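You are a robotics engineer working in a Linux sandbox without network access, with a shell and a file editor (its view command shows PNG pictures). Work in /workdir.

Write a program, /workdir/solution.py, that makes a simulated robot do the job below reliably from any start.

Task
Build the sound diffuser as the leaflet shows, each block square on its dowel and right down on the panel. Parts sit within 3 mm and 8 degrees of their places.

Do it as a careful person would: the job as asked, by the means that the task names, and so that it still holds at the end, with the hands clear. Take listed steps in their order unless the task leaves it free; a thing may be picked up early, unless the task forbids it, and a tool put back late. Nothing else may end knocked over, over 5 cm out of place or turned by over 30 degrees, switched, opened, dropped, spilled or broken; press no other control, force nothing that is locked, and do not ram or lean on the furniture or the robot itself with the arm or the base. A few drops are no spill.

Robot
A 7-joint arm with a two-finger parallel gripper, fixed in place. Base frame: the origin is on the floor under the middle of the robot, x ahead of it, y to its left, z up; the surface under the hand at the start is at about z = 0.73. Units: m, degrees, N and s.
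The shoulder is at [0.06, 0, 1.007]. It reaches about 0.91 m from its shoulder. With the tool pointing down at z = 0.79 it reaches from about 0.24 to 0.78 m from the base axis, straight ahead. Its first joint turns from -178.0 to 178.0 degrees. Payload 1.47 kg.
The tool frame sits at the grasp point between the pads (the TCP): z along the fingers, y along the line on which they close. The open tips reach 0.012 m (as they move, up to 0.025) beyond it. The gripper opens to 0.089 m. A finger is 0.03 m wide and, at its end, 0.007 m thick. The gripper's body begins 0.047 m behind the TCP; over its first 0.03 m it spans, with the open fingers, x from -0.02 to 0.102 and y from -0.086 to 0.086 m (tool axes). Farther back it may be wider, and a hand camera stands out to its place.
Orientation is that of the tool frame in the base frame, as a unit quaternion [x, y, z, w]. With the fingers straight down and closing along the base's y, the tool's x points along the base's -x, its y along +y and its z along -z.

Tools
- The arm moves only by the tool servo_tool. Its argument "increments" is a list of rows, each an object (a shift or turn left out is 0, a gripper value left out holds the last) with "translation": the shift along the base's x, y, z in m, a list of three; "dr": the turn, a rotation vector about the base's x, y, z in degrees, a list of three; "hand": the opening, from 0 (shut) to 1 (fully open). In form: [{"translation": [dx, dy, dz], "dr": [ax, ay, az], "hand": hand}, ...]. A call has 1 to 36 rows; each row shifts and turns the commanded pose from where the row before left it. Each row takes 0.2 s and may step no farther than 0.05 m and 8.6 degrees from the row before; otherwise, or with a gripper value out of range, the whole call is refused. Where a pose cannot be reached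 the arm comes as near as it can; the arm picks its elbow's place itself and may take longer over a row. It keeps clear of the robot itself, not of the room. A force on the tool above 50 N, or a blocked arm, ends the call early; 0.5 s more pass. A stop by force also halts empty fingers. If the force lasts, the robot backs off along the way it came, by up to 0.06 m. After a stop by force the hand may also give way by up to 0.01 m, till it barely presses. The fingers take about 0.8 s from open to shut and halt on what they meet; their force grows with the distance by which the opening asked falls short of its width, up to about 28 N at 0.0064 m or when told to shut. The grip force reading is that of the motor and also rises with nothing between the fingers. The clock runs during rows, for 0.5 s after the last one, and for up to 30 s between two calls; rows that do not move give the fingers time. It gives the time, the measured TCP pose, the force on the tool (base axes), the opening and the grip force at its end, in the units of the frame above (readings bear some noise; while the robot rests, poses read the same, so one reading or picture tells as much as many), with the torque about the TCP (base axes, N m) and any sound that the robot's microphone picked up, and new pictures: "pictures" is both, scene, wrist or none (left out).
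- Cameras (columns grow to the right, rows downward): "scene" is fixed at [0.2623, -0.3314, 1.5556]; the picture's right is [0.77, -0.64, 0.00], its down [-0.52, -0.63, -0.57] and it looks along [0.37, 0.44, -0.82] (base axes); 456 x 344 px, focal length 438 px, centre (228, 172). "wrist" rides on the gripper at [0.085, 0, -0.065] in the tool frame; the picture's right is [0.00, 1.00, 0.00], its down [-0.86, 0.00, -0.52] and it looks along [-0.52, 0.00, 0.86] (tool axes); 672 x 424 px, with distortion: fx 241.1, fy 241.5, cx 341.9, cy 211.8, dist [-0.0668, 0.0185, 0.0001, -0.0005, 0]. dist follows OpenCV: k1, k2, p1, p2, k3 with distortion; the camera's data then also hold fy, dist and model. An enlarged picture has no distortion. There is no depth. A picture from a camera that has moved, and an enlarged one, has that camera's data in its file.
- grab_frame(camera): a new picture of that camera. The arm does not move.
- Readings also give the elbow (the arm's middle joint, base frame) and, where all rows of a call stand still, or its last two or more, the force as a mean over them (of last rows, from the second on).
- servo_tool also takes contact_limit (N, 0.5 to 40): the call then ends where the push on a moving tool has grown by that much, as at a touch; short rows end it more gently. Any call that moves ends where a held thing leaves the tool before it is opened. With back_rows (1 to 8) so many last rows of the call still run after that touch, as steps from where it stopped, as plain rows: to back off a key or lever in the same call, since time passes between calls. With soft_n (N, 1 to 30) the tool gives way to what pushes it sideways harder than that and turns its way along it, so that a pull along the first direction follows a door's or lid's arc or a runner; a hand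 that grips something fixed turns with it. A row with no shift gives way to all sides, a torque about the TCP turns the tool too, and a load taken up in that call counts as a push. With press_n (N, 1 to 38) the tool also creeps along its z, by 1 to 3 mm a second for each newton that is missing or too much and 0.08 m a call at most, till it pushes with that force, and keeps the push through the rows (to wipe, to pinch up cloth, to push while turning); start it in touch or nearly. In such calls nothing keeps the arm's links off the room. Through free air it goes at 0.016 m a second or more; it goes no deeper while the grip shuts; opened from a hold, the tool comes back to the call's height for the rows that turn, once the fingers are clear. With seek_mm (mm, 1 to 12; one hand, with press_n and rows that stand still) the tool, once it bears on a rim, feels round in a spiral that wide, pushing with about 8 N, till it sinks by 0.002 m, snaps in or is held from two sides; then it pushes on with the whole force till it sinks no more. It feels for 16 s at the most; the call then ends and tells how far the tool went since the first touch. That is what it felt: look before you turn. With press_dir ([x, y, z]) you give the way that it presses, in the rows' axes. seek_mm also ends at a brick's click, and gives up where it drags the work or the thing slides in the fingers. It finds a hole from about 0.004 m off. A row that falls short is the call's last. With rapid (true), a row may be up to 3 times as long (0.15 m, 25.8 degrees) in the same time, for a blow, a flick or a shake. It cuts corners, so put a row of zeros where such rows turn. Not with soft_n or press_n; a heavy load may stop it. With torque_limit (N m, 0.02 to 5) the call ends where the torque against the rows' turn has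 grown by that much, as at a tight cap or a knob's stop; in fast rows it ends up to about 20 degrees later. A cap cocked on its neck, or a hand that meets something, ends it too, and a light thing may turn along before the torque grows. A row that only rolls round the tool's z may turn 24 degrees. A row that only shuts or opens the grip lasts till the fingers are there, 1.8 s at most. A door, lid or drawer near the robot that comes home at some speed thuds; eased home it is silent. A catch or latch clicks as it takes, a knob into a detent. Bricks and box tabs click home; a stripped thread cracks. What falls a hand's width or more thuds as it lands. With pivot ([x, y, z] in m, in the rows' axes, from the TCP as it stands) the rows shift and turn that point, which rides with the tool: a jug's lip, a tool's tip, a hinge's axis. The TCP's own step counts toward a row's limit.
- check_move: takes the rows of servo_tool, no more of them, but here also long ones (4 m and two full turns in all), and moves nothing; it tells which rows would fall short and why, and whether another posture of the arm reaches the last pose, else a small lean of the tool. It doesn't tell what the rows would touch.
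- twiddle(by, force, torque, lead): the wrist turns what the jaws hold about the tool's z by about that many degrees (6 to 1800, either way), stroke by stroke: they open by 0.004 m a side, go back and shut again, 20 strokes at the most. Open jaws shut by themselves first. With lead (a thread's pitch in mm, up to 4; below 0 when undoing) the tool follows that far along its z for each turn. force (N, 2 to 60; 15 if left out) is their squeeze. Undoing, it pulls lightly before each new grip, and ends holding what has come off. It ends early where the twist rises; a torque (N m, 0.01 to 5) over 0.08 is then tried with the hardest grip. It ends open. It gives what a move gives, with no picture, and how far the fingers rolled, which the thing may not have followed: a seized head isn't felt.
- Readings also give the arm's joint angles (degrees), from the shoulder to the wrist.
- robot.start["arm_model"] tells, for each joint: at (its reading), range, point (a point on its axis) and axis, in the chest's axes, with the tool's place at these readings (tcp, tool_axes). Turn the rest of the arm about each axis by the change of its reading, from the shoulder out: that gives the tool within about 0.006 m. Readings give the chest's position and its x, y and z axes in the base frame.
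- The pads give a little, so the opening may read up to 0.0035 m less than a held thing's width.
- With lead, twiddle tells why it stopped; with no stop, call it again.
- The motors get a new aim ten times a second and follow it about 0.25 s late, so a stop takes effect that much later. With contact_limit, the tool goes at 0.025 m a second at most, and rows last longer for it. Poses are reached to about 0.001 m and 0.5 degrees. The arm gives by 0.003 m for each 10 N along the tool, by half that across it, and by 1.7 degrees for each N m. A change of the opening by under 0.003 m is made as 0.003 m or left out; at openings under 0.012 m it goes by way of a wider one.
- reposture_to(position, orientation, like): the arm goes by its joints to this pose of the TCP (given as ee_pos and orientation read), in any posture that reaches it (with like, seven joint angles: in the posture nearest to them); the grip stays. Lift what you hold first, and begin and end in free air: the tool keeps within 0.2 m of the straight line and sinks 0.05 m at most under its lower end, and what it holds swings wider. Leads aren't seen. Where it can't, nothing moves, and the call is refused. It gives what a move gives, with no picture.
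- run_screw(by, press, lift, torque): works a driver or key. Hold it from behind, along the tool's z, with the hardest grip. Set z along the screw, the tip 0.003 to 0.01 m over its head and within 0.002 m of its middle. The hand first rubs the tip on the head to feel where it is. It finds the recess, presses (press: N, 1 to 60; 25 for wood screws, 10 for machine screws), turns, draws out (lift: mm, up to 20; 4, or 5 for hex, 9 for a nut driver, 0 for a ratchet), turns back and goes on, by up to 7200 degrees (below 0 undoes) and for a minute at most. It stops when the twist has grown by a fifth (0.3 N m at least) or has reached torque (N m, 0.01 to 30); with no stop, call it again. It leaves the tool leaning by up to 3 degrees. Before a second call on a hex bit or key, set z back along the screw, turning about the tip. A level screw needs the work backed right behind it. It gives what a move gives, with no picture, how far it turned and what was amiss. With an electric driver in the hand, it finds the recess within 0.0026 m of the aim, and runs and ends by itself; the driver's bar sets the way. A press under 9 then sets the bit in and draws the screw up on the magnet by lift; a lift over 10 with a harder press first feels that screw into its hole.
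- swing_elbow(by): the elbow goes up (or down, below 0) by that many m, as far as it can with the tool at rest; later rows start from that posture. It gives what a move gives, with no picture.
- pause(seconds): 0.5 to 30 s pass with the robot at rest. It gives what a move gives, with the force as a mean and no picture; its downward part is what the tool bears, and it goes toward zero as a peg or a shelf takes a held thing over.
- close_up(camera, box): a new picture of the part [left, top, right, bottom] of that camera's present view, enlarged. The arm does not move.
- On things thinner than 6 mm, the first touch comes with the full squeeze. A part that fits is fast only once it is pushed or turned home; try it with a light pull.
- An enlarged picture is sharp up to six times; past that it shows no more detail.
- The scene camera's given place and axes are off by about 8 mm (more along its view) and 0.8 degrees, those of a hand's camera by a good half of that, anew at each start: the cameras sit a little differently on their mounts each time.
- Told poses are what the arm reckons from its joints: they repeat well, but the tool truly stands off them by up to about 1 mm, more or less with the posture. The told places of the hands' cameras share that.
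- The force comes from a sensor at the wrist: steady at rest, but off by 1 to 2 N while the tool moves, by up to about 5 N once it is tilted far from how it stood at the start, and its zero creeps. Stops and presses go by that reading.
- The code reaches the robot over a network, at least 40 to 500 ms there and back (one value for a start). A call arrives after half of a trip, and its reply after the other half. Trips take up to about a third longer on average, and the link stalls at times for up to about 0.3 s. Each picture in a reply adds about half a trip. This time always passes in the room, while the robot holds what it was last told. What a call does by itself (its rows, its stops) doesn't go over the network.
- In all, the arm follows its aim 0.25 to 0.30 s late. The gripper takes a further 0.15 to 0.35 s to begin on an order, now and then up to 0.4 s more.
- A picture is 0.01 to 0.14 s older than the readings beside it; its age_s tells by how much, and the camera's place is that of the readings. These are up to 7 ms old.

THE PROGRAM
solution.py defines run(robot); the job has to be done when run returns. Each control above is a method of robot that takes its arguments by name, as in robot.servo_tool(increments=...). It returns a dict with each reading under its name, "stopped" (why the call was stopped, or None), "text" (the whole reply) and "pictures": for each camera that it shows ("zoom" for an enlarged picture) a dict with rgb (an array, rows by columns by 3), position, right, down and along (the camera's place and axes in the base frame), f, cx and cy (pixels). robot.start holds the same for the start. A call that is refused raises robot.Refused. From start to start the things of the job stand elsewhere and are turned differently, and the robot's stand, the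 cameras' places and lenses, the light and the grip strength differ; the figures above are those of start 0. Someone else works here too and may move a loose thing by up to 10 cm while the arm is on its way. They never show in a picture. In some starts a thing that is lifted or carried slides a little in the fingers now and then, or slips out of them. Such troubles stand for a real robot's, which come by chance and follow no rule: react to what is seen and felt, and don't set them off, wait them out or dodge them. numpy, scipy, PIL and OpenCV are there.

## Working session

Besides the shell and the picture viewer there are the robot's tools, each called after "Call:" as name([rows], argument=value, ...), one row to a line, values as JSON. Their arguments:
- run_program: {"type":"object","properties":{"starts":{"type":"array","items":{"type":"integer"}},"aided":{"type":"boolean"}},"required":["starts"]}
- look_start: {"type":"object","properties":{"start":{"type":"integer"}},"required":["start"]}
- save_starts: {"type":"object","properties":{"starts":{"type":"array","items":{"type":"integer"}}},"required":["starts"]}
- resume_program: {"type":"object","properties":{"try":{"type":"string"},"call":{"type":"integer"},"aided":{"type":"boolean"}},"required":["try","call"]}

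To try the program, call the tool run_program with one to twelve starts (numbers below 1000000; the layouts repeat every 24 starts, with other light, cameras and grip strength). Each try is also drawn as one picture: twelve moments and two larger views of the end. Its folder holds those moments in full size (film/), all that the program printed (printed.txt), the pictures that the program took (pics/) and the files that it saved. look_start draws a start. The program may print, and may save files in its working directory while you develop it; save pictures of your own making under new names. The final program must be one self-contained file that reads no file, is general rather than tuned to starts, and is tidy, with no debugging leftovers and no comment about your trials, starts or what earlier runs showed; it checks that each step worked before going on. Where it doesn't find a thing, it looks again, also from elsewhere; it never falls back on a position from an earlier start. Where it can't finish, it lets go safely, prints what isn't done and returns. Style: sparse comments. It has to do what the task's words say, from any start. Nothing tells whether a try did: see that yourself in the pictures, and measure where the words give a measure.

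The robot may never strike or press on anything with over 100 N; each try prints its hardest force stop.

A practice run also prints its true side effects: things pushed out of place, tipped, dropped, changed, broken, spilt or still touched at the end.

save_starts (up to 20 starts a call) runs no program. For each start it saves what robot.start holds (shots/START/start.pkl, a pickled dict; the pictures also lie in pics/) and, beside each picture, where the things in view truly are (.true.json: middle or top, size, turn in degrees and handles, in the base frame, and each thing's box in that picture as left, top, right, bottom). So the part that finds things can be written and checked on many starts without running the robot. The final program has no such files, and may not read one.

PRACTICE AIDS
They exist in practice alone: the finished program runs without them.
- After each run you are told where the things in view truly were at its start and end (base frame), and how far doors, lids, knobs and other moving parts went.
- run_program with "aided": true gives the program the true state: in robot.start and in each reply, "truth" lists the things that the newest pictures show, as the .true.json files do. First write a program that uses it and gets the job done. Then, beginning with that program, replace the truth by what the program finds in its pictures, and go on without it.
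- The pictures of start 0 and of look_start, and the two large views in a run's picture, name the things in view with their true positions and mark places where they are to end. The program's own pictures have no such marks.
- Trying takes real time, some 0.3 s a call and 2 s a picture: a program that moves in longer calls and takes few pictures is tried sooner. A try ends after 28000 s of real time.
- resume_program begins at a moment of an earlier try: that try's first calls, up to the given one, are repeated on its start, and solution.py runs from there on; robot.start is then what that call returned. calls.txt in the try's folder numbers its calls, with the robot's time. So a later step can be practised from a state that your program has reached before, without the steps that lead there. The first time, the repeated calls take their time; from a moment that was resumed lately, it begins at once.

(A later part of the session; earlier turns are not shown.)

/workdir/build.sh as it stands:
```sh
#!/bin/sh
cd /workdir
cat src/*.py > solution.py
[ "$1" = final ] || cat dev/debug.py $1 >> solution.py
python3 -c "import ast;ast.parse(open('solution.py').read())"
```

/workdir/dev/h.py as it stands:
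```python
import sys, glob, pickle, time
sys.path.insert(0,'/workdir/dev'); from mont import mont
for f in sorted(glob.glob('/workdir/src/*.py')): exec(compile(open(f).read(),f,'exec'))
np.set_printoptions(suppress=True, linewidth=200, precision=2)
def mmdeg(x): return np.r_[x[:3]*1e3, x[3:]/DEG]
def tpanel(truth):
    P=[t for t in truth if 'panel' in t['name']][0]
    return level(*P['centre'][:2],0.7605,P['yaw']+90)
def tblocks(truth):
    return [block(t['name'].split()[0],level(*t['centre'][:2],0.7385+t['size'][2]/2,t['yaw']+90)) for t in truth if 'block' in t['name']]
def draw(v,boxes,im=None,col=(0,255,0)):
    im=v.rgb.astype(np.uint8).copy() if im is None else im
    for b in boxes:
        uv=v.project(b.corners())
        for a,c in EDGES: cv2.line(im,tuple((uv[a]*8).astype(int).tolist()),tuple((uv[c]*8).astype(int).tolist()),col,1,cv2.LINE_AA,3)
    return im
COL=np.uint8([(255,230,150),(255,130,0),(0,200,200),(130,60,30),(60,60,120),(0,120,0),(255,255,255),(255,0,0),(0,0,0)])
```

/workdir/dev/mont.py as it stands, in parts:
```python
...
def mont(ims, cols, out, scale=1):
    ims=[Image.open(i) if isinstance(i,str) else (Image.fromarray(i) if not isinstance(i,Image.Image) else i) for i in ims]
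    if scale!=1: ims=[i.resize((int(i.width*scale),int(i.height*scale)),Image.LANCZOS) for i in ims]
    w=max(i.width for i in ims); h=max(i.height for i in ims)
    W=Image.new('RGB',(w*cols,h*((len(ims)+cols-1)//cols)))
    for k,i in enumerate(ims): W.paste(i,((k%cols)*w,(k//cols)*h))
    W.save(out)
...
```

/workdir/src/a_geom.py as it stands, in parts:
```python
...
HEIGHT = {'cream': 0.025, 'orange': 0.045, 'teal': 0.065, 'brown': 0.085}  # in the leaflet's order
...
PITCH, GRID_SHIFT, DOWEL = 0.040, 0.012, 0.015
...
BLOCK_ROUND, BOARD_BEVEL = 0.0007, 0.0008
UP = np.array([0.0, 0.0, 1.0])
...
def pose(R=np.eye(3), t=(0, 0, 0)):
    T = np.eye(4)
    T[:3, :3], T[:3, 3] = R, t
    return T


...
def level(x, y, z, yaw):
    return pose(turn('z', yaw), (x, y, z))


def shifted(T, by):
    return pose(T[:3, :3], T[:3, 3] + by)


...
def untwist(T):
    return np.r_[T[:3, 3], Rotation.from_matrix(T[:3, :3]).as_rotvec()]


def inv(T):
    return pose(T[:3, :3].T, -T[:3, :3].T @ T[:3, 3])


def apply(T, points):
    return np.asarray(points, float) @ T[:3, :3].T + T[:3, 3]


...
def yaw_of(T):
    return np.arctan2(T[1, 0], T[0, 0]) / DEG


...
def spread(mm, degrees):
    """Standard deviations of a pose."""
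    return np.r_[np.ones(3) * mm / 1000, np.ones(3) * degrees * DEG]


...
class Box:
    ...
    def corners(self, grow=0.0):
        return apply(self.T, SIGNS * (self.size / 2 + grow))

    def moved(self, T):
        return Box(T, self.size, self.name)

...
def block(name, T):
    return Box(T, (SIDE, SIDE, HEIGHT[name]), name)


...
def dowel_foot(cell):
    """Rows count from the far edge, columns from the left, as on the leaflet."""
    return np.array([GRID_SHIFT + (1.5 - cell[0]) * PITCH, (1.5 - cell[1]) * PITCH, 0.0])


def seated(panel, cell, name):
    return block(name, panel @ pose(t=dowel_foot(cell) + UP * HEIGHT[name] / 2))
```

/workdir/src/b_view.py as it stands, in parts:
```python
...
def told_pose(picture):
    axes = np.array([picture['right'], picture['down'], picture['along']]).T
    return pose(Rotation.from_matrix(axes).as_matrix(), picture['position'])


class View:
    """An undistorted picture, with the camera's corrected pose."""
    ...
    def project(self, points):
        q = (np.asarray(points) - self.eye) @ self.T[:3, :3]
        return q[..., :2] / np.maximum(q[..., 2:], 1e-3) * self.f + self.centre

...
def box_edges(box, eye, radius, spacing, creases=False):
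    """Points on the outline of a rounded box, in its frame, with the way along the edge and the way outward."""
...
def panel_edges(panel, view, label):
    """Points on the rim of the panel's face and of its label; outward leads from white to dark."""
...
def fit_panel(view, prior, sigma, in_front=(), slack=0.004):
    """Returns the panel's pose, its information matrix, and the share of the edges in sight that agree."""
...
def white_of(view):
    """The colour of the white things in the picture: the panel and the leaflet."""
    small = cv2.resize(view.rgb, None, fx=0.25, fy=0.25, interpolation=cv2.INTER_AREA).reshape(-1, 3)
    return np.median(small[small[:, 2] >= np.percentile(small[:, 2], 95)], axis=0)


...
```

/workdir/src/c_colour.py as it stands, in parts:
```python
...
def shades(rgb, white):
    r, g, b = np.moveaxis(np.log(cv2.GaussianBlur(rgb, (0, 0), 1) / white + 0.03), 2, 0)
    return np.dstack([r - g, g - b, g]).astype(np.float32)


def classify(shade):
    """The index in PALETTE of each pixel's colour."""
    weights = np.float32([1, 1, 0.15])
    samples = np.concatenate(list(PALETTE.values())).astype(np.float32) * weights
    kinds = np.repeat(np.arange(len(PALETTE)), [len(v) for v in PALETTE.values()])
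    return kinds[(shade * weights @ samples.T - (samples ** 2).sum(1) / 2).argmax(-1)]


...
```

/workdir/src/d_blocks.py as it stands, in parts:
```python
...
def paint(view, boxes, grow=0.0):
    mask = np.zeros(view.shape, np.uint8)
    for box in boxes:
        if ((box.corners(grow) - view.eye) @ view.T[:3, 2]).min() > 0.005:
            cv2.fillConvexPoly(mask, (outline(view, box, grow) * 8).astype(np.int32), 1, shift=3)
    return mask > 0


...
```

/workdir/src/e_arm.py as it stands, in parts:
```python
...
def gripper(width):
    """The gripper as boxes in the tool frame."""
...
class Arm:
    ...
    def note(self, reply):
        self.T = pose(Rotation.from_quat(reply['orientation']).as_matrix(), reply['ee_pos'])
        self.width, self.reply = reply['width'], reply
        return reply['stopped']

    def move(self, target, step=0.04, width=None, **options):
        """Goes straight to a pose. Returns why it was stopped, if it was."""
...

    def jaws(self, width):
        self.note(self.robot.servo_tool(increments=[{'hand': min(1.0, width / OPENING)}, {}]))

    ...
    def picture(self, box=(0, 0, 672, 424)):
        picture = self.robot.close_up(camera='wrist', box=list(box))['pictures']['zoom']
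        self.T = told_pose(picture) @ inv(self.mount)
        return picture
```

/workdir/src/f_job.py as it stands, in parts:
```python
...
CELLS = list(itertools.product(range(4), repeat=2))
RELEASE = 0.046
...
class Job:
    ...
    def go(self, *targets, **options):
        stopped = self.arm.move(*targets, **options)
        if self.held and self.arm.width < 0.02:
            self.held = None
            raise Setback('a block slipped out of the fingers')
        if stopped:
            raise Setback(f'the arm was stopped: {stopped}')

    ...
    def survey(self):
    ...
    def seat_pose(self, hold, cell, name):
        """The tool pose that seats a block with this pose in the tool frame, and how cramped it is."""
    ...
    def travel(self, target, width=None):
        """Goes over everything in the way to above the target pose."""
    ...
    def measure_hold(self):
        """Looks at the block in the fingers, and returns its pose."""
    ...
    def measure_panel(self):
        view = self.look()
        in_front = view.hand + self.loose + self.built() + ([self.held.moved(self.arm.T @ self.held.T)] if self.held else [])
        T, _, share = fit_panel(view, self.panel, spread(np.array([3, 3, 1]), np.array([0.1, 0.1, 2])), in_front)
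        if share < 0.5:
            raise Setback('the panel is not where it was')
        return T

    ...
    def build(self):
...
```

```bash
cd /workdir && cat >> dev/h.py <<'E'
def load(run): return pickle.load(open(glob.glob(f'/workdir/runs/{run}*')[0]+'/log.pkl','rb'))
def lview(l):
    p=dict(l['pic']); p['rgb']=cv2.imdecode(p['rgb'],1); v=View(p,l['X'])
    v.kinds=classify(shades(v.rgb,l['white'] if l['white'] is not None else white_of(v)))
    v.hand=[q.moved(l['T']@q.T) for q in gripper(l['width'])]; v.hidden=paint(v,v.hand,.003)
    return v
def up(v,k,box=None):
    import copy; w=copy.copy(v); x0,y0,x1,y1=box or (0,0,v.shape[1],v.shape[0])
    w.rgb=cv2.resize(v.rgb[y0:y1,x0:x1],None,fx=k,fy=k,interpolation=cv2.INTER_CUBIC).clip(0,255); w.f=v.f*k; w.centre=(v.centre-(x0,y0)+.5)*k-.5; w.shape=w.rgb.shape[:2]; return w
def dots(im,uv,col=(0,255,0),r=1):
    for q in np.reshape(uv,(-1,2)):
        if abs(q).max()<1e4: cv2.circle(im,tuple((q*8).astype(int).tolist()),r*8,col,-1,cv2.LINE_AA,3)
    return im
def bright(v,g=.7): return (255*(v.rgb/255)**g).astype(np.uint8)
E
cat > dev/o1.py <<'E'
exec(open('dev/h.py').read())
L=load('012_start0'); k=[i for i,l in enumerate(L) if l['tag']=='measure_panel'][2]
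ims=[]
for l,z,box in ((L[k-1],2,None),(L[k],4,(170,90,506,300))):
    v=lview(l); P=L[k+1]['panel'].copy(); H=block(L[k]['held'][0],l['T']@L[k]['held'][1])
    P=fit_panel(lview(L[k]),P,spread(np.array([3, 3, 1]), np.array([0.1, 0.1, 2])),v.hand+[H]+[block(*b) for b in l['loose']])[0]
    w=up(v,z,box); im=bright(w)
    p,_,_,_=box_edges(H,v.eye,BLOCK_ROUND,.003,True); dots(im,w.project(apply(H.T,p)))
    a=np.arange(10)*np.pi/5
    for c in CELLS:
        for r,h,col in ((.004,0,(0,0,255)),(.004,.0142,(255,0,0))): dots(im,w.project(apply(P,dowel_foot(c)+np.c_[r*np.cos(a),r*np.sin(a),0*a+h])),col)
    dots(im,w.project(apply(P,panel_edges(P,v,True)[0])),(255,0,255))
    ims.append(im[:700])
mont(ims,1,'pics/a.png')
E
python3 dev/o1.py; grep move runs/012_start0/out.txt | head -24 | cut -c1-110
```

```text
  [2] t5.0 move [ 560.   80. 1050.] err [-0.2   0.1  -0.3   0.   -0.04  0.  ] J [18, -10, -7, 120, -6, 50, 14]
  [4] t8.2 move [ 620.1   73.  1055.5] err [ 0.05  0.38  0.15 -0.13 -0.17  0.1 ] J [17, 5, -9, 101, -2, 59, 9]
  [6] t11.1 move [634.6  33.8 938.8] err [-0.56 -0.09 -0.49 -0.18  0.08 -0.03] J [5, 15, -6, 106, 17, 51, -60]
  [8] t14.1 move [662.2  80.  929.2] err [ 0.01  0.31 -0.08 -0.23 -0.23  0.34] J [18, 29, -13, 85, 7, 67, 3] F
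  [10] t17.1 move [637.7 122.4 945.3] err [-0.71 -0.2   0.15 -0.08 -0.17  0.14] J [37, 21, -24, 98, -6, 56, 68
  [12] t20.1 move [558.   80.1 915.5] err [-0.49  0.2  -0.09  0.11  0.09  0.03] J [34, -4, -29, 144, -43, 6, 4
  [14] t22.1 move [616.2  80.1 895.9] err [-0.12  0.21  0.05  0.21 -0.17  0.14] J [34, 14, -26, 118, 7, 34, 4]
  [16] t24.4 move [ 673.2   20.2 1000.3] err [-0.51 -0.33 -0.29 -0.03  0.34  0.11] J [30, 7, -28, 118, 5, 20, 
  [18] t27.1 move [ 583.2  280.2 1000.3] err [-0.71 -0.03  0.51 -0.09  0.08 -0.13] J [48, 11, -18, 104, -9, 48
  [20] t29.5 move [ 583.2   80.2 1000.3] err [-1.41 -0.03 -0.19 -0.11 -0.04 -0.02] J [35, -4, -25, 122, -8, 42
  [22] t31.7 move [ 583.2 -119.8 1000.3] err [-0.81 -0.33  0.21 -0.11 -0.04 -0.02] J [32, -2, -46, 120, 4, 42,
  [24] t41.4 move [672.5 396.1 863.3] err [-0.89 -0.9  -0.39 -0.16  0.06 -0.09] J [46, 55, -21, 58, 11, 60, 34
  [26] t43.5 move [671.7 395.2 862.8] err [-0.64 -1.03 -0.01 -0.25 -0.05  0.  ] J [46, 54, -21, 58, 11, 60, 33
  [27] t48.1 move [671.7 395.2 773.5] err [-0.44 -0.23 -0.1  -0.26 -0.05  0.11] J [47, 61, -22, 61, 14, 51, 33
  [29] t52.3 move [671.7 395.2 870.6] err [-1.04 -0.93 -0.11 -0.25 -0.05  0.  ] J [47, 54, -23, 58, 12, 61, 33
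  [30] t54.9 move [701.4 100.1 870.6] err [-0.83 -0.76 -0.11 -0.11  0.03  0.2 ] J [29, 34, -24, 93, 16, 44, 0]
  [31] t56.7 move [701.4 100.1 815.6] err [-1.13 -0.86 -0.01 -0.11  0.03  0.2 ] J [28, 38, -22, 95, 18, 38, -1
  [34] t58.4 move [702.   99.2 813.7] err [-0.83 -0.49 -0.17 -0.12  0.17  0.28] J [27, 39, -21, 95, 18, 38, -1
  [35] t60.4 move [702.   99.2 803.7] err [-0.93 -0.29  6.33 -0.12  0.17  0.28] J [27, 39, -21, 95, 18, 37, -1
  [36] t61.8 move [702.   99.2 815.7] err [-0.93 -0.49  0.03 -0.12  0.17  0.28] J [27, 39, -21, 95, 18, 38, -1
  [39] t63.5 move [702.7  99.7 813.6] err [-1.68 -1.03 -0.1  -0.1   0.1   0.3 ] J [27, 39, -21, 95, 18, 38, -1
  [40] t65.2 move [702.7  99.7 803.6] err [-1.48 -1.03  6.7  -0.1   0.1   0.3 ] J [27, 39, -21, 95, 18, 37, -1
  [41] t66.6 move [702.7  99.7 815.6] err [-1.08 -0.83  0.5  -0.1   0.1   0.3 ] J [27, 39, -21, 95, 18, 38, -1
  [44] t68.3 move [702.4 100.2 813.6] err [-0.34 -0.62  0.48 -0.09  0.08  0.31] J [27, 39, -21, 95, 18, 38, -1
```

View /workdir/pics/a.png

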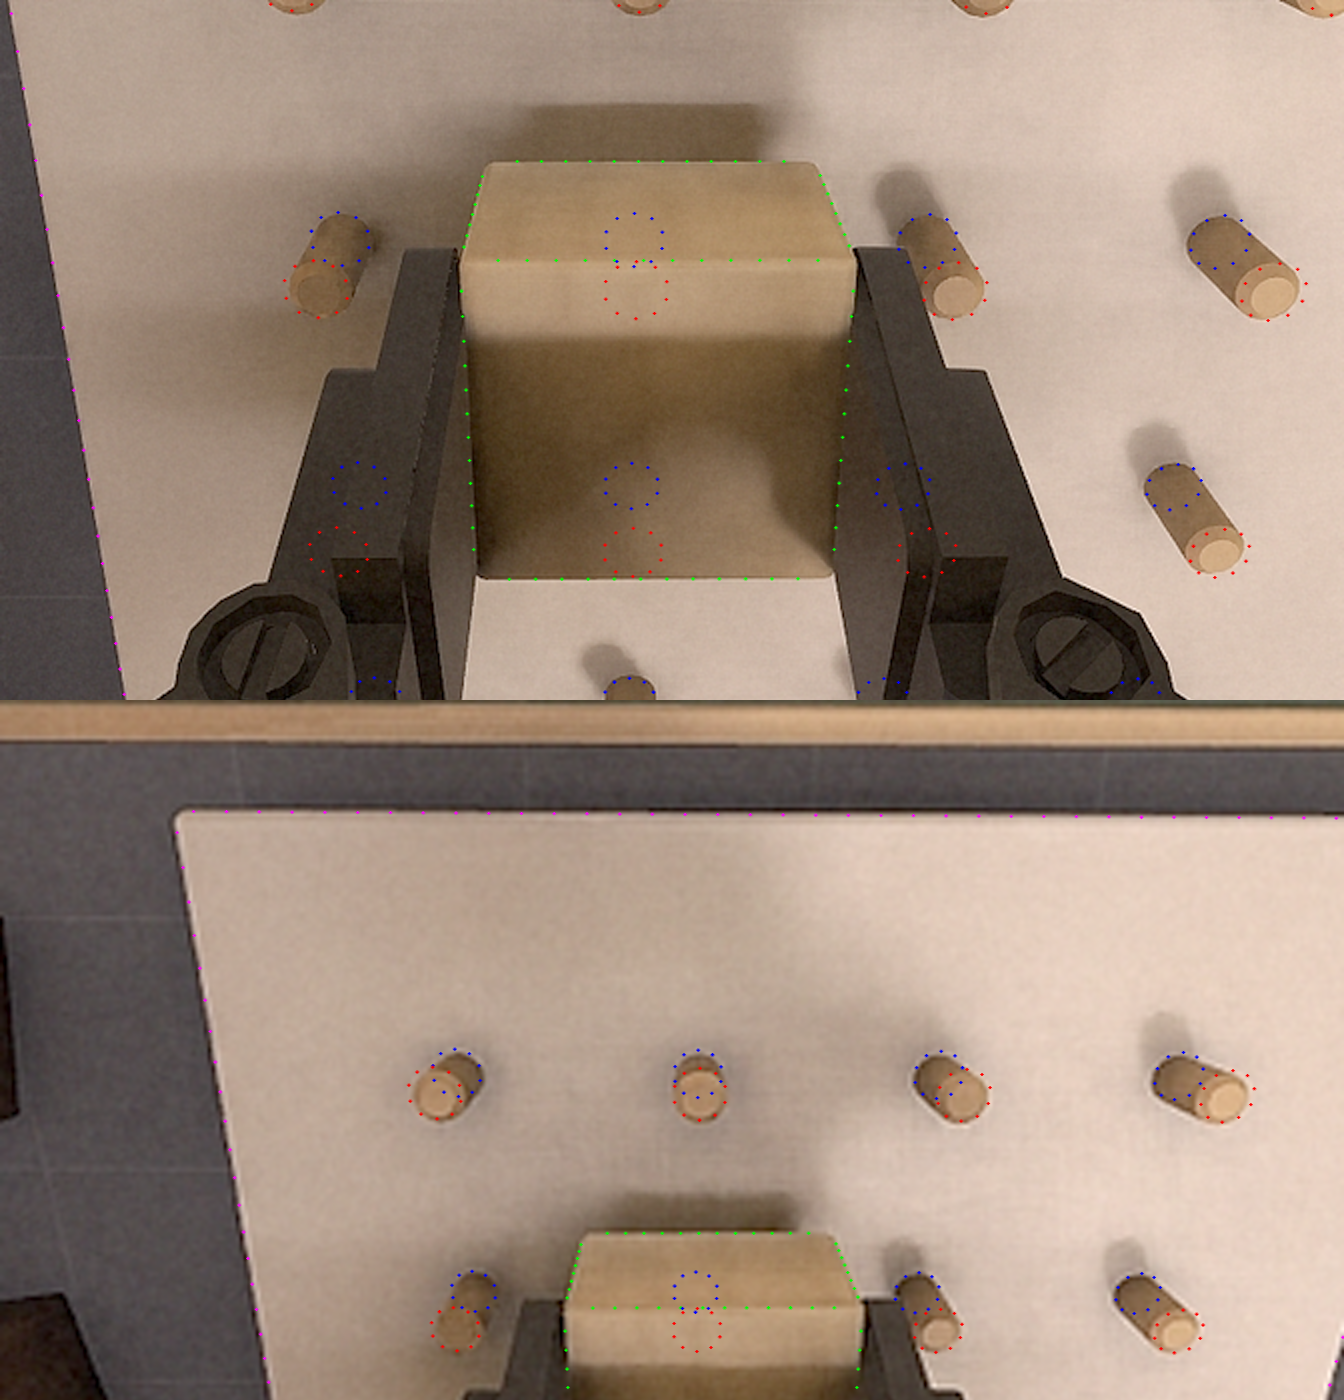

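```bash
cd /workdir && cat > dev/m1.py <<'E'
exec(open('dev/h.py').read())
for d,s in (('runs/008_start3',3),('runs/008_start24',None),('runs/007_start0',0)):
    L=pickle.load(open(d+'/log.pkl','rb'))
    if s is not None:
        S=pickle.load(open(f'shots/{s}/start.pkl','rb')); M=inv(pose(Rotation.from_quat(S['orientation']).as_matrix(),S['ee_pos']))@told_pose(S['pictures']['wrist']); print('start',mmdeg(untwist(M)), S['pictures']['wrist']['position'], S['pictures']['wrist']['along'])
    for l in L[:14]:
        T=pose(Rotation.from_quat(l['r']['orientation']).as_matrix(),l['r']['ee_pos'])
        print(l['tag'],mmdeg(untwist(inv(T)@told_pose(l['pic']))), l['pic']['position'], l['r']['joint angles'])
E
python3 dev/m1.py; cat start0/pics/000_wrist.json
```

```text
start [ 85.77   0.45 -65.97 -24.34 -24.3   87.68] [ 0.37 -0.08  1.15] [ 0.52 -0.   -0.86]
survey [ 87.15  -0.14 -66.24 -24.44 -24.48  87.63] [0.62 0.08 1.14] [14.2, -9.4, -3.5, 120.1, -5.7, 49.7, 13.3]
leaf [ 85.29  -0.13 -64.9  -24.51 -24.43  87.71] [0.65 0.03 1.1 ] [10.7, -3.0, -8.0, 130.1, -5.6, 18.0, 7.4]
cal [ 87.17   0.16 -65.71 -24.35 -24.51  87.61] [0.63 0.09 1.09] [14.3, -3.3, -3.5, 119.4, -4.2, 49.2, 13.0]
cal [ 87.18   0.56 -65.63 -24.32 -24.52  87.69] [0.61 0.21 1.02] [21.0, 4.3, 4.0, 122.3, -10.4, 40.4, 32.1]
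side [ 87.2    0.76 -65.73 -24.3  -24.53  87.69] [0.61 0.21 1.02] [21.0, 4.3, 4.0, 122.3, -10.4, 40.4, 32.1]
cal [ 86.65  -0.65 -65.98 -24.37 -24.42  87.61] [0.63 0.09 0.98] [12.3, 4.4, -2.0, 129.9, -5.1, 31.0, 14.3]
cal [ 86.82  -0.8  -65.84 -24.37 -24.37  87.59] [ 0.61 -0.03  1.02] [4.6, -4.1, -8.9, 132.6, 0.8, 36.5, -4.9]
side [ 86.91  -1.   -65.81 -24.38 -24.36  87.59] [ 0.61 -0.03  1.02] [4.6, -4.1, -8.9, 132.6, 0.8, 36.5, -4.9]
cal [ 86.95   0.65 -65.9  -24.26 -24.45  87.71] [0.63 0.09 1.01] [6.8, 6.8, -5.7, 119.6, 16.8, 44.8, -59.9]
cal [ 87.13  -0.34 -66.03 -24.38 -24.44  87.49] [0.7  0.09 1.  ] [17.0, 18.1, -9.1, 100.0, 3.0, 62.1, 7.0]
cal [ 86.63  -0.4  -65.8  -24.52 -24.38  87.56] [0.63 0.08 1.01] [32.1, 12.1, -14.5, 112.2, -14.0, 51.1, 76.3]
cal [ 86.79  -0.09 -65.64 -24.45 -24.48  87.61] [0.58 0.09 1.01] [24.9, -3.0, -19.9, 144.8, -50.1, 5.0, 53.2]
z1 [ 87.01  -0.09 -65.61 -24.45 -24.48  87.64] [0.58 0.09 1.01] [24.9, -3.0, -19.9, 144.8, -50.1, 5.0, 53.2]
z3 [ 87.01   0.01 -65.61 -24.45 -24.47  87.65] [0.58 0.09 1.01] [24.9, -3.0, -19.9, 144.8, -50.1, 5.0, 53.2]
survey [ 87.04   1.1  -66.18 -24.23 -24.38  87.74] [0.62 0.08 1.14] [10.7, -9.5, -0.3, 120.3, -4.7, 49.5, 12.8]
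leaf [ 86.73  -0.2  -65.03 -24.33 -24.31  87.6 ] [0.71 0.02 1.1 ] [6.2, 6.5, -4.3, 119.1, -2.3, 19.7, 3.8]
cal [ 87.     0.61 -65.73 -24.32 -24.4   87.64] [0.69 0.08 1.09] [10.4, 6.4, -1.4, 108.0, -2.8, 51.0, 10.4]
cal [ 87.27   0.91 -65.97 -24.31 -24.41  87.65] [0.66 0.2  1.02] [23.3, 12.3, -1.2, 112.0, -8.0, 42.3, 27.3]
side [ 87.25   0.91 -65.87 -24.32 -24.41  87.65] [0.66 0.2  1.02] [23.3, 12.3, -1.2, 112.0, -8.0, 42.3, 27.3]
cal [ 87.13  -0.24 -65.81 -24.39 -24.32  87.67] [0.68 0.08 0.98] [13.0, 13.1, -4.4, 118.6, -2.4, 33.7, 10.6]
cal [ 87.28  -0.34 -65.97 -24.39 -24.32  87.66] [ 0.66 -0.04  1.02] [3.6, 5.5, -8.3, 121.3, 3.1, 38.5, -6.9]
side [ 87.18  -0.34 -66.   -24.39 -24.32  87.66] [ 0.66 -0.04  1.02] [3.6, 5.5, -8.3, 121.3, 3.1, 38.5, -6.9]
cal [ 86.48   0.41 -66.25 -24.46 -24.28  87.66] [0.68 0.09 1.01] [-0.4, 16.1, 0.8, 107.2, 14.9, 47.9, -58.8]
cal [ 86.87   0.28 -65.95 -24.35 -24.49  87.62] [0.75 0.08 1.  ] [13.6, 28.2, -7.5, 85.2, 3.6, 66.7, 5.2]
cal [ 86.88  -0.42 -65.64 -24.44 -24.43  87.54] [0.68 0.07 1.01] [32.1, 21.3, -17.9, 100.5, -9.0, 53.2, 70.7]
cal [ 86.83  -0.52 -65.43 -24.18 -24.52  87.1 ] [0.63 0.08 1.01] [26.1, 5.6, -20.8, 137.0, -32.7, 3.3, 38.5]
z1 [ 87.03  -0.02 -65.54 -24.17 -24.49  87.14] [0.63 0.08 1.01] [26.1, 5.6, -20.8, 137.0, -32.7, 3.3, 38.5]
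z3 [ 87.03  -0.02 -65.54 -24.18 -24.49  87.14] [0.63 0.08 1.01] [26.1, 5.6, -20.8, 137.0, -32.7, 3.3, 38.5]
start [ 84.9   -0.4  -64.5  -24.49 -24.4   87.46] [0.29 0.11 1.14] [ 0.52  0.   -0.86]
survey [ 85.84   0.3  -63.86 -24.35 -24.39  87.44] [0.6  0.08 1.12] [27.6, -13.8, -15.9, 129.2, -13.2, 40.4, 19.4]
pre [ 85.47   0.66 -64.2  -24.36 -24.33  87.67] [ 0.65 -0.24  0.97] [6.0, 19.5, -33.7, 113.1, 26.9, 39.3, -42.3]
hover [ 86.07   0.36 -63.93 -24.42 -24.46  87.49] [0.77 0.1  0.91] [31.9, 37.5, -26.1, 98.1, 22.4, 34.2, -4.6]
hoverz [ 85.95   0.16 -63.86 -24.44 -24.46  87.46] [0.77 0.1  0.91] [31.9, 37.5, -26.1, 98.1, 22.4, 34.2, -4.6]
post [ 86.21   0.76 -64.1  -24.33 -24.5   87.58] [0.77 0.1  0.97] [33.2, 31.5, -28.2, 95.8, 17.6, 42.1, -1.4]
pre [ 85.57   0.84 -63.84 -24.35 -24.37  87.59] [ 0.65 -0.17  0.97] [20.1, 14.2, -38.3, 121.1, 18.7, 34.0, -20.5]
hover [ 85.92   0.57 -64.13 -24.34 -24.42  87.59] [0.73 0.02 0.91] [27.9, 29.8, -27.2, 110.6, 24.6, 29.5, -15.0]
hoverz [ 85.92   0.67 -64.13 -24.34 -24.42  87.59] [0.73 0.02 0.91] [27.9, 29.8, -27.2, 110.6, 24.6, 29.5, -15.0]
post [ 86.22   0.72 -64.51 -24.26 -24.37  87.49] [0.72 0.02 0.97] [29.3, 22.4, -29.0, 110.2, 17.4, 35.8, -9.8]
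pre [ 85.35   0.03 -64.25 -24.29 -24.32  87.44] [0.73 0.4  0.97] [50.0, 51.5, -24.8, 62.2, 11.4, 57.6, 33.9]
hover [ 85.75   0.46 -63.91 -24.39 -24.44  87.52] [0.69 0.14 0.9 ] [41.0, 26.5, -26.2, 116.9, 15.7, 25.4, 5.0]
hoverz [ 85.66   0.26 -63.94 -24.4  -24.43  87.51] [0.68 0.14 0.9 ] [41.0, 26.5, -26.2, 116.9, 15.7, 25.4, 5.0]
post [ 85.96   0.46 -64.29 -24.4  -24.3   87.54] [0.69 0.14 0.97] [43.8, 18.6, -30.3, 114.7, 8.5, 34.3, 9.4]
pre [ 85.51   0.13 -64.24 -24.29 -24.49  87.42] [0.66 0.41 0.97] [56.9, 34.2, -22.9, 90.0, 7.2, 44.5, 24.1]
{"position": [0.2918, 0.1078, 1.1388], "right": [-0.0021, 1.0, 0.0005], "down": [0.8554, 0.0015, 0.5181], "along": [0.5181, 0.0015, -0.8554], "f": 241.1, "cx": 341.9, "cy": 211.8, "fy": 241.5, "dist": [-0.0668, 0.0185, 0.0001, -0.0005, 0], "model": "radial", "age_s": 0.022}
```

```bash
cd /workdir
cat > /tmp/e.py <<'E'
s=open('/workdir/src/e_arm.py').read()
s=s.replace('''        picture = self.robot.close_up(camera='wrist', box=list(box))['pictures']['zoom']
        self.T = told_pose(picture) @ inv(self.mount)
        return picture
''','''        return self.robot.close_up(camera='wrist', box=list(box))['pictures']['zoom']
''')
s=s.replace('''    def jaws(self''','''    def settle(self):
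        """Waits till the joints, which stick and slip, have come to rest."""
        for _ in range(4):
            before = self.T
            self.note(self.robot.pause(seconds=0.5))
            if np.linalg.norm((self.T - before)[:3, 3]) < 0.0002:
                return

    def jaws(self''')
open('/workdir/src/e_arm.py','w').write(s)
E
python3 /tmp/e.py
cat > dev/x_tol.py <<'E'
def _rel(self, cell):
    self.arm.settle()
    sh = self.measure_hold(); seen = self.measure_panel()
    B = self.arm.T @ self.held.T
    self.panel = level(*seen[:2, 3], self.panel[2, 3], yaw_of(seen))
    return seen, (apply(inv(seen) @ B, [0, 0, -HEIGHT[self.held.name] / 2]) - dowel_foot(cell)) * 1e3
def _place(self, cell):
    name = self.held.name
    around = [HEIGHT[self.plan[c]] for c in self.placed if max(abs(c[0] - cell[0]), abs(c[1] - cell[1])) == 1]
    hover = DOWEL + 0.005
    target = shifted(self.seat_pose(self.held.T, cell, name)[0], UP * hover)
    self.travel(target); self.go(target, step=0.015)
    for o in [(0, 0), (-.7, 0), (0, .7), (.7, 0), (0, -.7), (-1.4, 0)]:
        old = self.panel
        seen, _ = _rel(self, cell)
        seat = seen @ inv(self.panel) @ self.seat_pose(self.held.T, cell, name)[0]
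        s2 = shifted(seat, np.r_[o, 0] / 1e3)
        self.go(shifted(s2, UP * (hover - 0.002)))
        e0 = (self.arm.T - seat)[:2, 3] * 1e3
        stopped = self.arm.move(shifted(s2, UP * 0.005), step=0.001, contact_limit=8)
        print('TOL', np.round(o, 1), 'before', e0, 'after', (self.arm.T - seat)[:3, 3] * 1e3, 'HIT' if stopped else 'in', self.arm.reply['force'])
        if not stopped: break
        self.go(shifted(self.arm.aim, UP * (seat[2, 3] + hover - self.arm.aim[2, 3])), step=0.005)
    else: raise RuntimeError
    a = self.arm.aim; r = []
    for d in ((1.5, 0), (-1.5, 0), (0, 1.5), (0, -1.5)):
        self.go(shifted(a, np.r_[d, 0] / 1e3), step=0.001); r.append(_rel(self, cell)[1])
        print('TOL   ', d, r[-1], (self.arm.T - seat)[:3, 3] * 1e3, self.arm.reply['force'])
    print('TOL bias', name, cell, (r[0][0] + r[1][0]) / 2, (r[2][1] + r[3][1]) / 2, 'play', (r[0][0] - r[1][0]) / 2, (r[2][1] - r[3][1]) / 2)
    self.go(a)
    self.arm.move(shifted(a, -UP * 0.009), step=0.001, contact_limit=5)
    print('TOL seat', _rel(self, cell)[1], (self.arm.T - seat)[:3, 3] * 1e3)
    self.held = None; self.placed.append(cell); self.arm.jaws(RELEASE)
    self.go(shifted(self.arm.aim, UP * 0.04), step=0.01)
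    if len(self.placed) >= 3: raise RuntimeError
Job.place = _place
_pick = Job.pick
def _p(self, box, cell):
    try: return _pick(self, box, cell)
    except Setback:
        self.go(shifted(self.arm.aim, UP * 0.1)); self.survey()
Job.pick = _p
E
./build.sh dev/x_tol.py
```

```text
(no output)
```

Call:
run_program(starts=[0,3,25], aided=true)

```text
start 0: the program ran to its end; ended at 192 s after 146 calls; force stops 0; side effects: none; picture: runs/013_start0/film.png
truly, at the start (base frame, m): diffuser back panel middle [0.672, 0.081, 0.757], turned -90.0 degrees; teal wood block middle [0.75, -0.16, 0.771], turned -102.0 degrees; brown wood block middle [0.751, -0.085, 0.781], turned -95.0 degrees; orange wood block middle [0.67, -0.234, 0.761], turned -88.0 degrees; brown wood block middle [0.671, -0.084, 0.781], turned -81.0 degrees; brown wood block middle [0.753, 0.245, 0.781], turned -99.0 degrees; cream wood block middle [0.59, -0.233, 0.751], turned -92.0 degrees; teal wood block middle [0.67, -0.159, 0.771], turned -85.0 degrees; orange wood block middle [0.591, -0.083, 0.761], turned -78.0 degrees; orange wood block middle [0.593, 0.247, 0.761], turned -96.0 degrees; teal wood block middle [0.754, 0.32, 0.771], turned -89.0 degrees; brown wood block middle [0.673, 0.246, 0.781], turned -82.0 degrees; cream wood block middle [0.59, -0.158, 0.751], turned -100.0 degrees; cream wood block middle [0.675, 0.396, 0.751], turned -93.0 degrees; orange wood block middle [0.594, 0.322, 0.761], turned -86.0 degrees; cream wood block middle [0.595, 0.397, 0.751], turned -79.0 degrees
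truly, at the end (base frame, m): diffuser back panel middle [0.671, 0.078, 0.757], turned -91.0 degrees; teal wood block middle [0.75, -0.16, 0.771], turned -102.0 degrees; brown wood block middle [0.751, -0.085, 0.781], turned -95.0 degrees; orange wood block middle [0.67, -0.234, 0.761], turned -88.0 degrees; brown wood block middle [0.671, -0.084, 0.781], turned -81.0 degrees; brown wood block middle [0.753, 0.245, 0.781], turned -99.0 degrees; cream wood block middle [0.624, 0.137, 0.773], turned -90.0 degrees; teal wood block middle [0.67, -0.159, 0.771], turned -85.0 degrees; orange wood block middle [0.591, -0.084, 0.761], turned -78.0 degrees; orange wood block middle [0.593, 0.246, 0.761], turned -96.0 degrees; teal wood block middle [0.754, 0.32, 0.771], turned -89.0 degrees; brown wood block middle [0.673, 0.246, 0.781], turned -82.0 degrees; cream wood block middle [0.59, -0.159, 0.751], turned -100.0 degrees; cream wood block middle [0.702, 0.097, 0.773], turned -90.0 degrees; orange wood block middle [0.594, 0.321, 0.761], turned -86.0 degrees; cream wood block middle [0.662, 0.019, 0.773], turned -90.0 degrees
placed3

start 3: the program ran to its end; ended at 57 s after 29 calls; force stops 0; side effects: none; picture: runs/013_start3/film.png
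truly, at the start (base frame, m): diffuser back panel middle [0.62, 0.086, 0.757], turned -91.0 degrees; teal wood block middle [0.697, -0.155, 0.771], turned -103.0 degrees; brown wood block middle [0.698, -0.08, 0.781], turned -96.0 degrees; orange wood block middle [0.616, -0.229, 0.761], turned -89.0 degrees; brown wood block middle [0.618, -0.079, 0.781], turned -82.0 degrees; brown wood block middle [0.702, 0.25, 0.781], turned -100.0 degrees; cream wood block middle [0.536, -0.228, 0.751], turned -93.0 degrees; teal wood block middle [0.617, -0.154, 0.771], turned -86.0 degrees; orange wood block middle [0.538, -0.078, 0.761], turned -79.0 degrees; orange wood block middle [0.542, 0.252, 0.761], turned -97.0 degrees; teal wood block middle [0.703, 0.325, 0.771], turned -90.0 degrees; brown wood block middle [0.622, 0.251, 0.781], turned -83.0 degrees; cream wood block middle [0.537, -0.153, 0.751], turned -101.0 degrees; cream wood block middle [0.623, 0.401, 0.751], turned -94.0 degrees; orange wood block middle [0.543, 0.327, 0.761], turned -87.0 degrees; cream wood block middle [0.543, 0.402, 0.751], turned -80.0 degrees
truly, at the end (base frame, m): diffuser back panel middle [0.62, 0.086, 0.757], turned -91.0 degrees; brown wood block middle [0.698, -0.08, 0.781], turned -96.0 degrees; brown wood block middle [0.702, 0.25, 0.781], turned -100.0 degrees; orange wood block middle [0.538, -0.078, 0.761], turned -79.0 degrees; orange wood block middle [0.542, 0.252, 0.761], turned -97.0 degrees; teal wood block middle [0.703, 0.325, 0.771], turned -90.0 degrees; brown wood block middle [0.622, 0.251, 0.781], turned -83.0 degrees; cream wood block middle [0.625, 0.403, 0.751], turned -94.0 degrees; orange wood block middle [0.543, 0.327, 0.761], turned -87.0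 degrees; cream wood block middle [0.543, 0.402, 0.751], turned -80.0 degrees; teal wood block middle [0.623, 0.326, 0.771], turned -98.0 degrees; diffuser kit board middle [0.62, 0.086, 0.734], turned -91.0 degrees; diffuser leaflet middle [0.884, 0.101, 0.863], turned -94.0 degrees
SETBACK the arm was stopped: stopped in row 7: the held thing left the tool; the commanded pose is now the measured one
placed0

start 25: the program ran to its end; ended at 240 s after 153 calls; force stops 0; side effects: none; picture: runs/013_start25/film.png
truly, at the start (base frame, m): diffuser back panel middle [0.636, -0.028, 0.757], turned -92.0 degrees; teal wood block middle [0.708, -0.27, 0.771], turned -104.0 degrees; brown wood block middle [0.71, -0.195, 0.781], turned -97.0 degrees; orange wood block middle [0.625, -0.343, 0.761], turned -90.0 degrees; brown wood block middle [0.63, -0.193, 0.781], turned -83.0 degrees; brown wood block middle [0.721, 0.134, 0.781], turned -101.0 degrees; cream wood block middle [0.545, -0.34, 0.751], turned -94.0 degrees; teal wood block middle [0.628, -0.268, 0.771], turned -87.0 degrees; orange wood block middle [0.55, -0.19, 0.761], turned -80.0 degrees; orange wood block middle [0.561, 0.14, 0.761], turned -98.0 degrees; teal wood block middle [0.724, 0.209, 0.771], turned -91.0 degrees; brown wood block middle [0.641, 0.137, 0.781], turned -84.0 degrees; cream wood block middle [0.548, -0.265, 0.751], turned -102.0 degrees; cream wood block middle [0.646, 0.287, 0.751], turned -95.0 degrees; orange wood block middle [0.564, 0.215, 0.761], turned -88.0 degrees; cream wood block middle [0.566, 0.29, 0.751], turned -81.0 degrees
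truly, at the end (base frame, m): diffuser back panel middle [0.634, -0.031, 0.757], turned -92.0 degrees; teal wood block middle [0.708, -0.271, 0.771], turned -104.0 degrees; brown wood block middle [0.71, -0.196, 0.781], turned -97.0 degrees; orange wood block middle [0.625, -0.343, 0.761], turned -90.0 degrees; brown wood block middle [0.642, -0.183, 0.781], turned -107.0 degrees; brown wood block middle [0.721, 0.134, 0.781], turned -101.0 degrees; cream wood block middle [0.625, -0.091, 0.773], turned -92.0 degrees; teal wood block middle [0.628, -0.268, 0.771], turned -87.0 degrees; orange wood block middle [0.55, -0.19, 0.761], turned -80.0 degrees; orange wood block middle [0.561, 0.139, 0.761], turned -98.0 degrees; teal wood block middle [0.724, 0.209, 0.771], turned -91.0 degrees; brown wood block middle [0.641, 0.137, 0.781], turned -84.0 degrees; cream wood block middle [0.548, -0.265, 0.751], turned -102.0 degrees; cream wood block middle [0.667, -0.013, 0.773], turned -92.0 degrees; orange wood block middle [0.564, 0.214, 0.761], turned -88.0 degrees; cream wood block middle [0.589, 0.029, 0.773], turned -92.0 degrees
placed3
```

```bash
cd /workdir && grep -h -E "TOL|CAL|SETB|Error" runs/013_start*/out.txt | cut -c1-130
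```

```text
CAL [ -4.01  -1.16 -13.54  -0.24   0.09   0.02] [673.2   80.14 760.19   0.03  -0.02  -0.31]
TOL [0 0] before [-0.95 -1.11] after [-1.15 -0.31  5.04] in [1.3, 2.8, 0.5]
TOL    (1.5, 0) [-0.15 -0.67  4.22] [ 0.15 -0.71  4.24] [-1.6, 2.8, -0.3]
TOL    (-1.5, 0) [-0.93 -0.62  4.87] [-1.25 -0.91  4.94] [1.9, 2.7, -0.9]
TOL    (0, 1.5) [-0.97  0.12  4.26] [-1.25  0.09  4.14] [1.2, -1.3, -1.2]
TOL    (0, -1.5) [-0.94 -0.73  4.19] [-1.15 -1.41  4.14] [0.4, 3.0, -0.4]
TOL bias cream (1, 1) -0.5374661746934406 -0.3024108442658824 play 0.39118172519653216 0.42727426046612615
TOL seat [-0.72 -0.7  -0.49] [-0.65 -1.11 -0.56]
TOL [0 0] before [-0.94 -1.43] after [-0.34 -1.73 14.8 ] HIT [0.0, 0.0, 0.6]
TOL [-0.7  0. ] before [-1.52 -0.93] after [-0.72 -0.23  5.69] in [2.1, 2.0, 1.1]
TOL    (1.5, 0) [ 0.47 -0.17  5.28] [ 0.28 -0.73  5.29] [0.3, 2.4, -0.3]
TOL    (-1.5, 0) [-0.13 -0.08  5.85] [-2.02 -1.23  5.69] [2.7, 1.9, 0.1]
TOL    (0, 1.5) [-0.24  0.63  4.68] [-1.72 -0.43  4.49] [1.3, -1.8, -0.3]
TOL    (0, -1.5) [ 0.13 -0.08  5.05] [-1.52 -1.53  4.69] [0.2, 2.4, -0.2]
TOL bias cream (2, 3) 0.17024599531113976 0.2787520281128317 play 0.3027196824322612 0.3541895540691217
TOL seat [0.35 0.12 0.17] [-1.22 -1.13 -0.01]
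TOL [0 0] before [-0.3  -1.43] after [-0.3  -0.73  5.79] in [2.1, 2.4, 1.2]
TOL    (1.5, 0) [ 0.56 -0.91  5.1 ] [ 0.5  -0.63  4.89] [-0.5, 2.4, -0.6]
TOL    (-1.5, 0) [-0.33 -0.58  5.8 ] [-1.3  -1.13  5.69] [2.7, -0.5, -0.4]
TOL    (0, 1.5) [ 0.39 -0.21  5.03] [-0.5  -0.53  4.99] [-0.1, -2.5, -0.8]
TOL    (0, -1.5) [ 0.25 -1.07  5.39] [-0.6  -1.73  5.29] [-0.1, 2.5, 0.0]
TOL bias cream (3, 0) 0.11249392669809496 -0.6373516502052278 play 0.44731744791018724 0.4320885861494351
TOL seat [ 0.34 -0.99 -0.45] [-0.3  -1.73 -0.21]
    if len(self.placed) >= 3: raise RuntimeError
RuntimeError
CAL [ 2.11 -2.36 10.87  0.1   0.42  0.3 ] [635.27 -27.87 761.15   0.03   0.02  -1.93]
TOL [0 0] before [-0.15 -1.32] after [-0.05 -0.82 13.37] HIT [-0.4, 0.1, 0.6]
TOL [-0.7  0. ] before [-0.48 -0.92] after [-0.48 -0.52  4.69] in [-0.9, 2.2, -0.2]
TOL    (1.5, 0) [-0.2 -0.3  4.8] [-0.08 -0.62  4.69] [-2.1, 2.2, 0.2]
TOL    (-1.5, 0) [-0.86 -0.31  5.63] [-1.18 -1.02  5.59] [2.1, 1.0, -0.6]
TOL    (0, 1.5) [-0.17  0.53  5.21] [-0.38 -0.12  5.19] [-0.2, -0.8, -0.2]
TOL    (0, -1.5) [-0.48 -0.38  5.28] [-0.68 -1.32  5.19] [-0.2, 2.3, 0.1]
TOL bias cream (1, 1) -0.5320163080567084 0.0744462356037055 play 0.3312146576513672 0.45294839164870465
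TOL seat [-0.19 -0.34 -0.05] [-0.48 -1.22 -0.21]
TOL [0 0] before [ 0.29 -1.39] after [ 0.79 -1.59 15.09] HIT [-0.6, -0.2, 0.7]
TOL [-0.7  0. ] before [-0.28 -1.82] after [-0.18 -0.22  5.67] in [0.6, 2.1, 0.8]
TOL    (1.5, 0) [0.75 0.05 4.27] [ 0.52 -0.52  4.37] [-0.7, 2.0, -0.5]
TOL    (-1.5, 0) [-0.1   0.12  5.1 ] [-1.38 -1.22  5.17] [1.5, 1.6, -0.7]
TOL    (0, 1.5) [0.48 0.85 5.15] [-0.48 -0.62  5.27] [-0.4, -0.2, -0.2]
TOL    (0, -1.5) [0.73 0.1  4.95] [-0.58 -1.22  5.07] [-0.4, 3.0, 0.0]
TOL bias cream (2, 3) 0.325582650539689 0.4720836499114006 play 0.42345055295900164 0.3746910727850453
TOL seat [ 0.79 -0.16 -0.2 ] [-0.38 -1.32  0.07]
TOL [0 0] before [-0.19 -2.17] after [ 0.11 -2.07 14.76] HIT [-0.4, -0.1, 0.9]
TOL [-0.7  0. ] before [-0.93 -1.72] after [-0.43 -0.72  5.55] in [1.3, 2.0, 1.4]
TOL    (1.5, 0) [ 1.14 -0.28  5.32] [ 0.57 -1.22  5.05] [-0.9, 1.9, -0.2]
TOL    (-1.5, 0) [ 0.18 -0.33  5.94] [-1.83 -2.22  5.65] [1.9, 1.1, 0.3]
TOL    (0, 1.5) [0.42 0.65 4.8 ] [-1.43 -1.22  4.65] [-0.2, -2.8, 0.4]
TOL    (0, -1.5) [ 0.95 -0.1   5.2 ] [-1.13 -2.42  5.05] [-0.6, 2.2, -0.1]
TOL bias cream (3, 0) 0.6623385907061768 0.2773387955987694 play 0.4779732743030868 0.37736546125936155
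TOL seat [ 0.47 -0.66 -0.32] [-1.03 -1.92 -0.05]
    if len(self.placed) >= 3: raise RuntimeError
RuntimeError
CAL [ 3.28 -5.6  -3.62 -0.14 -0.05  0.32] [619.92  84.78 764.35   0.18  -0.01  -1.66]
SETBACK the arm was stopped: stopped in row 7: the held thing left the tool; the commanded pose is now the measured one
```

```bash
cd /workdir && sed -n '/CAL/,$p' runs/013_start3/out.txt | grep -v refine | cut -c1-200 | head -24; sed -n '/CAL/,$p' runs/012_start3/out.txt | grep -v refine | cut -c1-200 | sed -n 10,19p; grep -E "move|panel" runs/013_start3/out.txt | head -16 | cut -c1-140; ls runs/013_start3/film; cat runs/013_start3/calls.txt | tail -5 | cut -c1-300
```

```text
CAL [ 3.28 -5.6  -3.62 -0.14 -0.05  0.32] [619.92  84.78 764.35   0.18  -0.01  -1.66]
  [16] t26.7 move [ 619.9   24.8 1004.3] err [ 0.98 -0.48  1.25 -0.11  0.09 -0.03] J [40, -4, -38, 129, -11, 20, 11] F [-0.1, -0.7, 0.0] w 0.0888  
  [17] picture #7 read_leaflet
  [18] t29.8 move [ 529.9  284.8 1004.3] err [ 0.18  0.12  0.85 -0.04 -0.04  0.23] J [50, 2, -16, 113, -14, 48, 42] F [-0.1, -0.5, 0.0] w 0.0888  
  [19] picture #8 survey
  [20] t32.6 move [ 529.9   84.8 1004.3] err [ 0.28 -0.48  1.05  0.07 -0.04  0.25] J [46, -16, -32, 131, -18, 44, 24] F [0.0, -0.4, -0.1] w 0.0888  
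  [21] picture #9 survey
  [22] t35.3 move [ 529.9 -115.2 1004.3] err [ 0.38  0.02  1.25  0.   -0.04  0.  ] J [41, -20, -53, 129, -17, 44, -2] F [0.2, -0.4, 0.2] w 0.0888  
  [23] picture #10 survey
    update 0 -> 16 gone [] new [('brown', [0.625, 0.25, 0.785]), ('brown', [0.705, 0.246, 0.785]), ('brown', [0.613, -0.08, 0.785]), ('brown', [0.694, -0.084, 0.785]), ('teal', [0.706, 0.323, 0.775]),
    grip cream [625.9 399.9 754.8] yaw -4.8 lean 4 depth 13.0 w 0.06 cost 2.47
  [24] t45.2 move [624.6 400.  867.3] err [ 0.57 -0.72  0.45  0.06  0.1  -0.03] J [50, 51, -24, 61, 18, 68, 33] F [0.0, -0.3, 0.0] w 0.0599  
  [25] picture #11 pick
    update 16 -> 16 gone [('orange', [0.543, 0.328, 0.765])] new [('orange', [0.708, 0.207, 0.765])]
    grip cream [624.6 400.8 754.8] yaw -4.6 lean 4 depth 13.0 w 0.06 cost 2.41
  [26] t47.5 move [623.4 400.9 867.8] err [ 0.74  0.2   1.    0.06  0.1  -0.22] J [50, 51, -24, 61, 18, 68, 33] F [0.0, -0.3, 0.2] w 0.0599  
  [27] t52.3 move [623.4 400.9 779.5] err [ 0.64 -0.3   0.95  0.06  0.1  -0.22] J [51, 58, -24, 66, 21, 58, 31] F [0.0, -0.1, 0.0] w 0.0599  CL
  [28] jaws 0 0.0381 27.8 [0.4, -0.2, 2.5]
  [29] t56.8 move [623.4 400.9 878. ] err [ 0.84 -0.4   1.33  0.06  0.1  -0.22] J [50, 51, -25, 60, 18, 69, 33] F [0.0, -0.2, -0.1] w 0.0274 stopped in row 7: the held thing left the tool; the command
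SETBACK the arm was stopped: stopped in row 7: the held thing left the tool; the commanded pose is now the measured one
Traceback (most recent call last):
  File "solution.py", line 1007, in run
    _run(_Robot(robot))
    ~~~~^^^^^^^^^^^^^^^
00_0s.png
01_8s.png
02_8s.png
03_15s.png
04_22s.png
05_27s.png
06_27s.png
07_33s.png
08_45s.png
09_52s.png
10_52s.png
11_57s.png
25 45.5 s close_up
26 47.5 s servo_tool
27 52.3 s servo_tool
28 54.6 s servo_tool
29 56.8 s servo_tool
```

```bash
cd /workdir && cat > dev/o2.py <<'E'
exec(open('dev/h.py').read())
ims=[]
for a in sys.argv[1:]:
    run,k=a.split(':'); L=load(run); l=L[int(k)]; v=lview(l)
    B=[block(*b) for b in l['loose']]+[seated(l['panel'],c,l['plan'][c]) for c in l['placed']]
    if l['held']: B.append(block(l['held'][0],l['T']@l['held'][1]))
    im=draw(v,[b for b in B if ((b.corners()-v.eye)@v.T[:3,2]).min()>.01],bright(v)); c=COL[v.kinds]; c[v.hidden]//=2
    ims+=[im,c]
mont(ims,2,'pics/a.png')
E
python3 dev/o2.py 013_start3:11 013_start0:11
```

```text
(no output)
```

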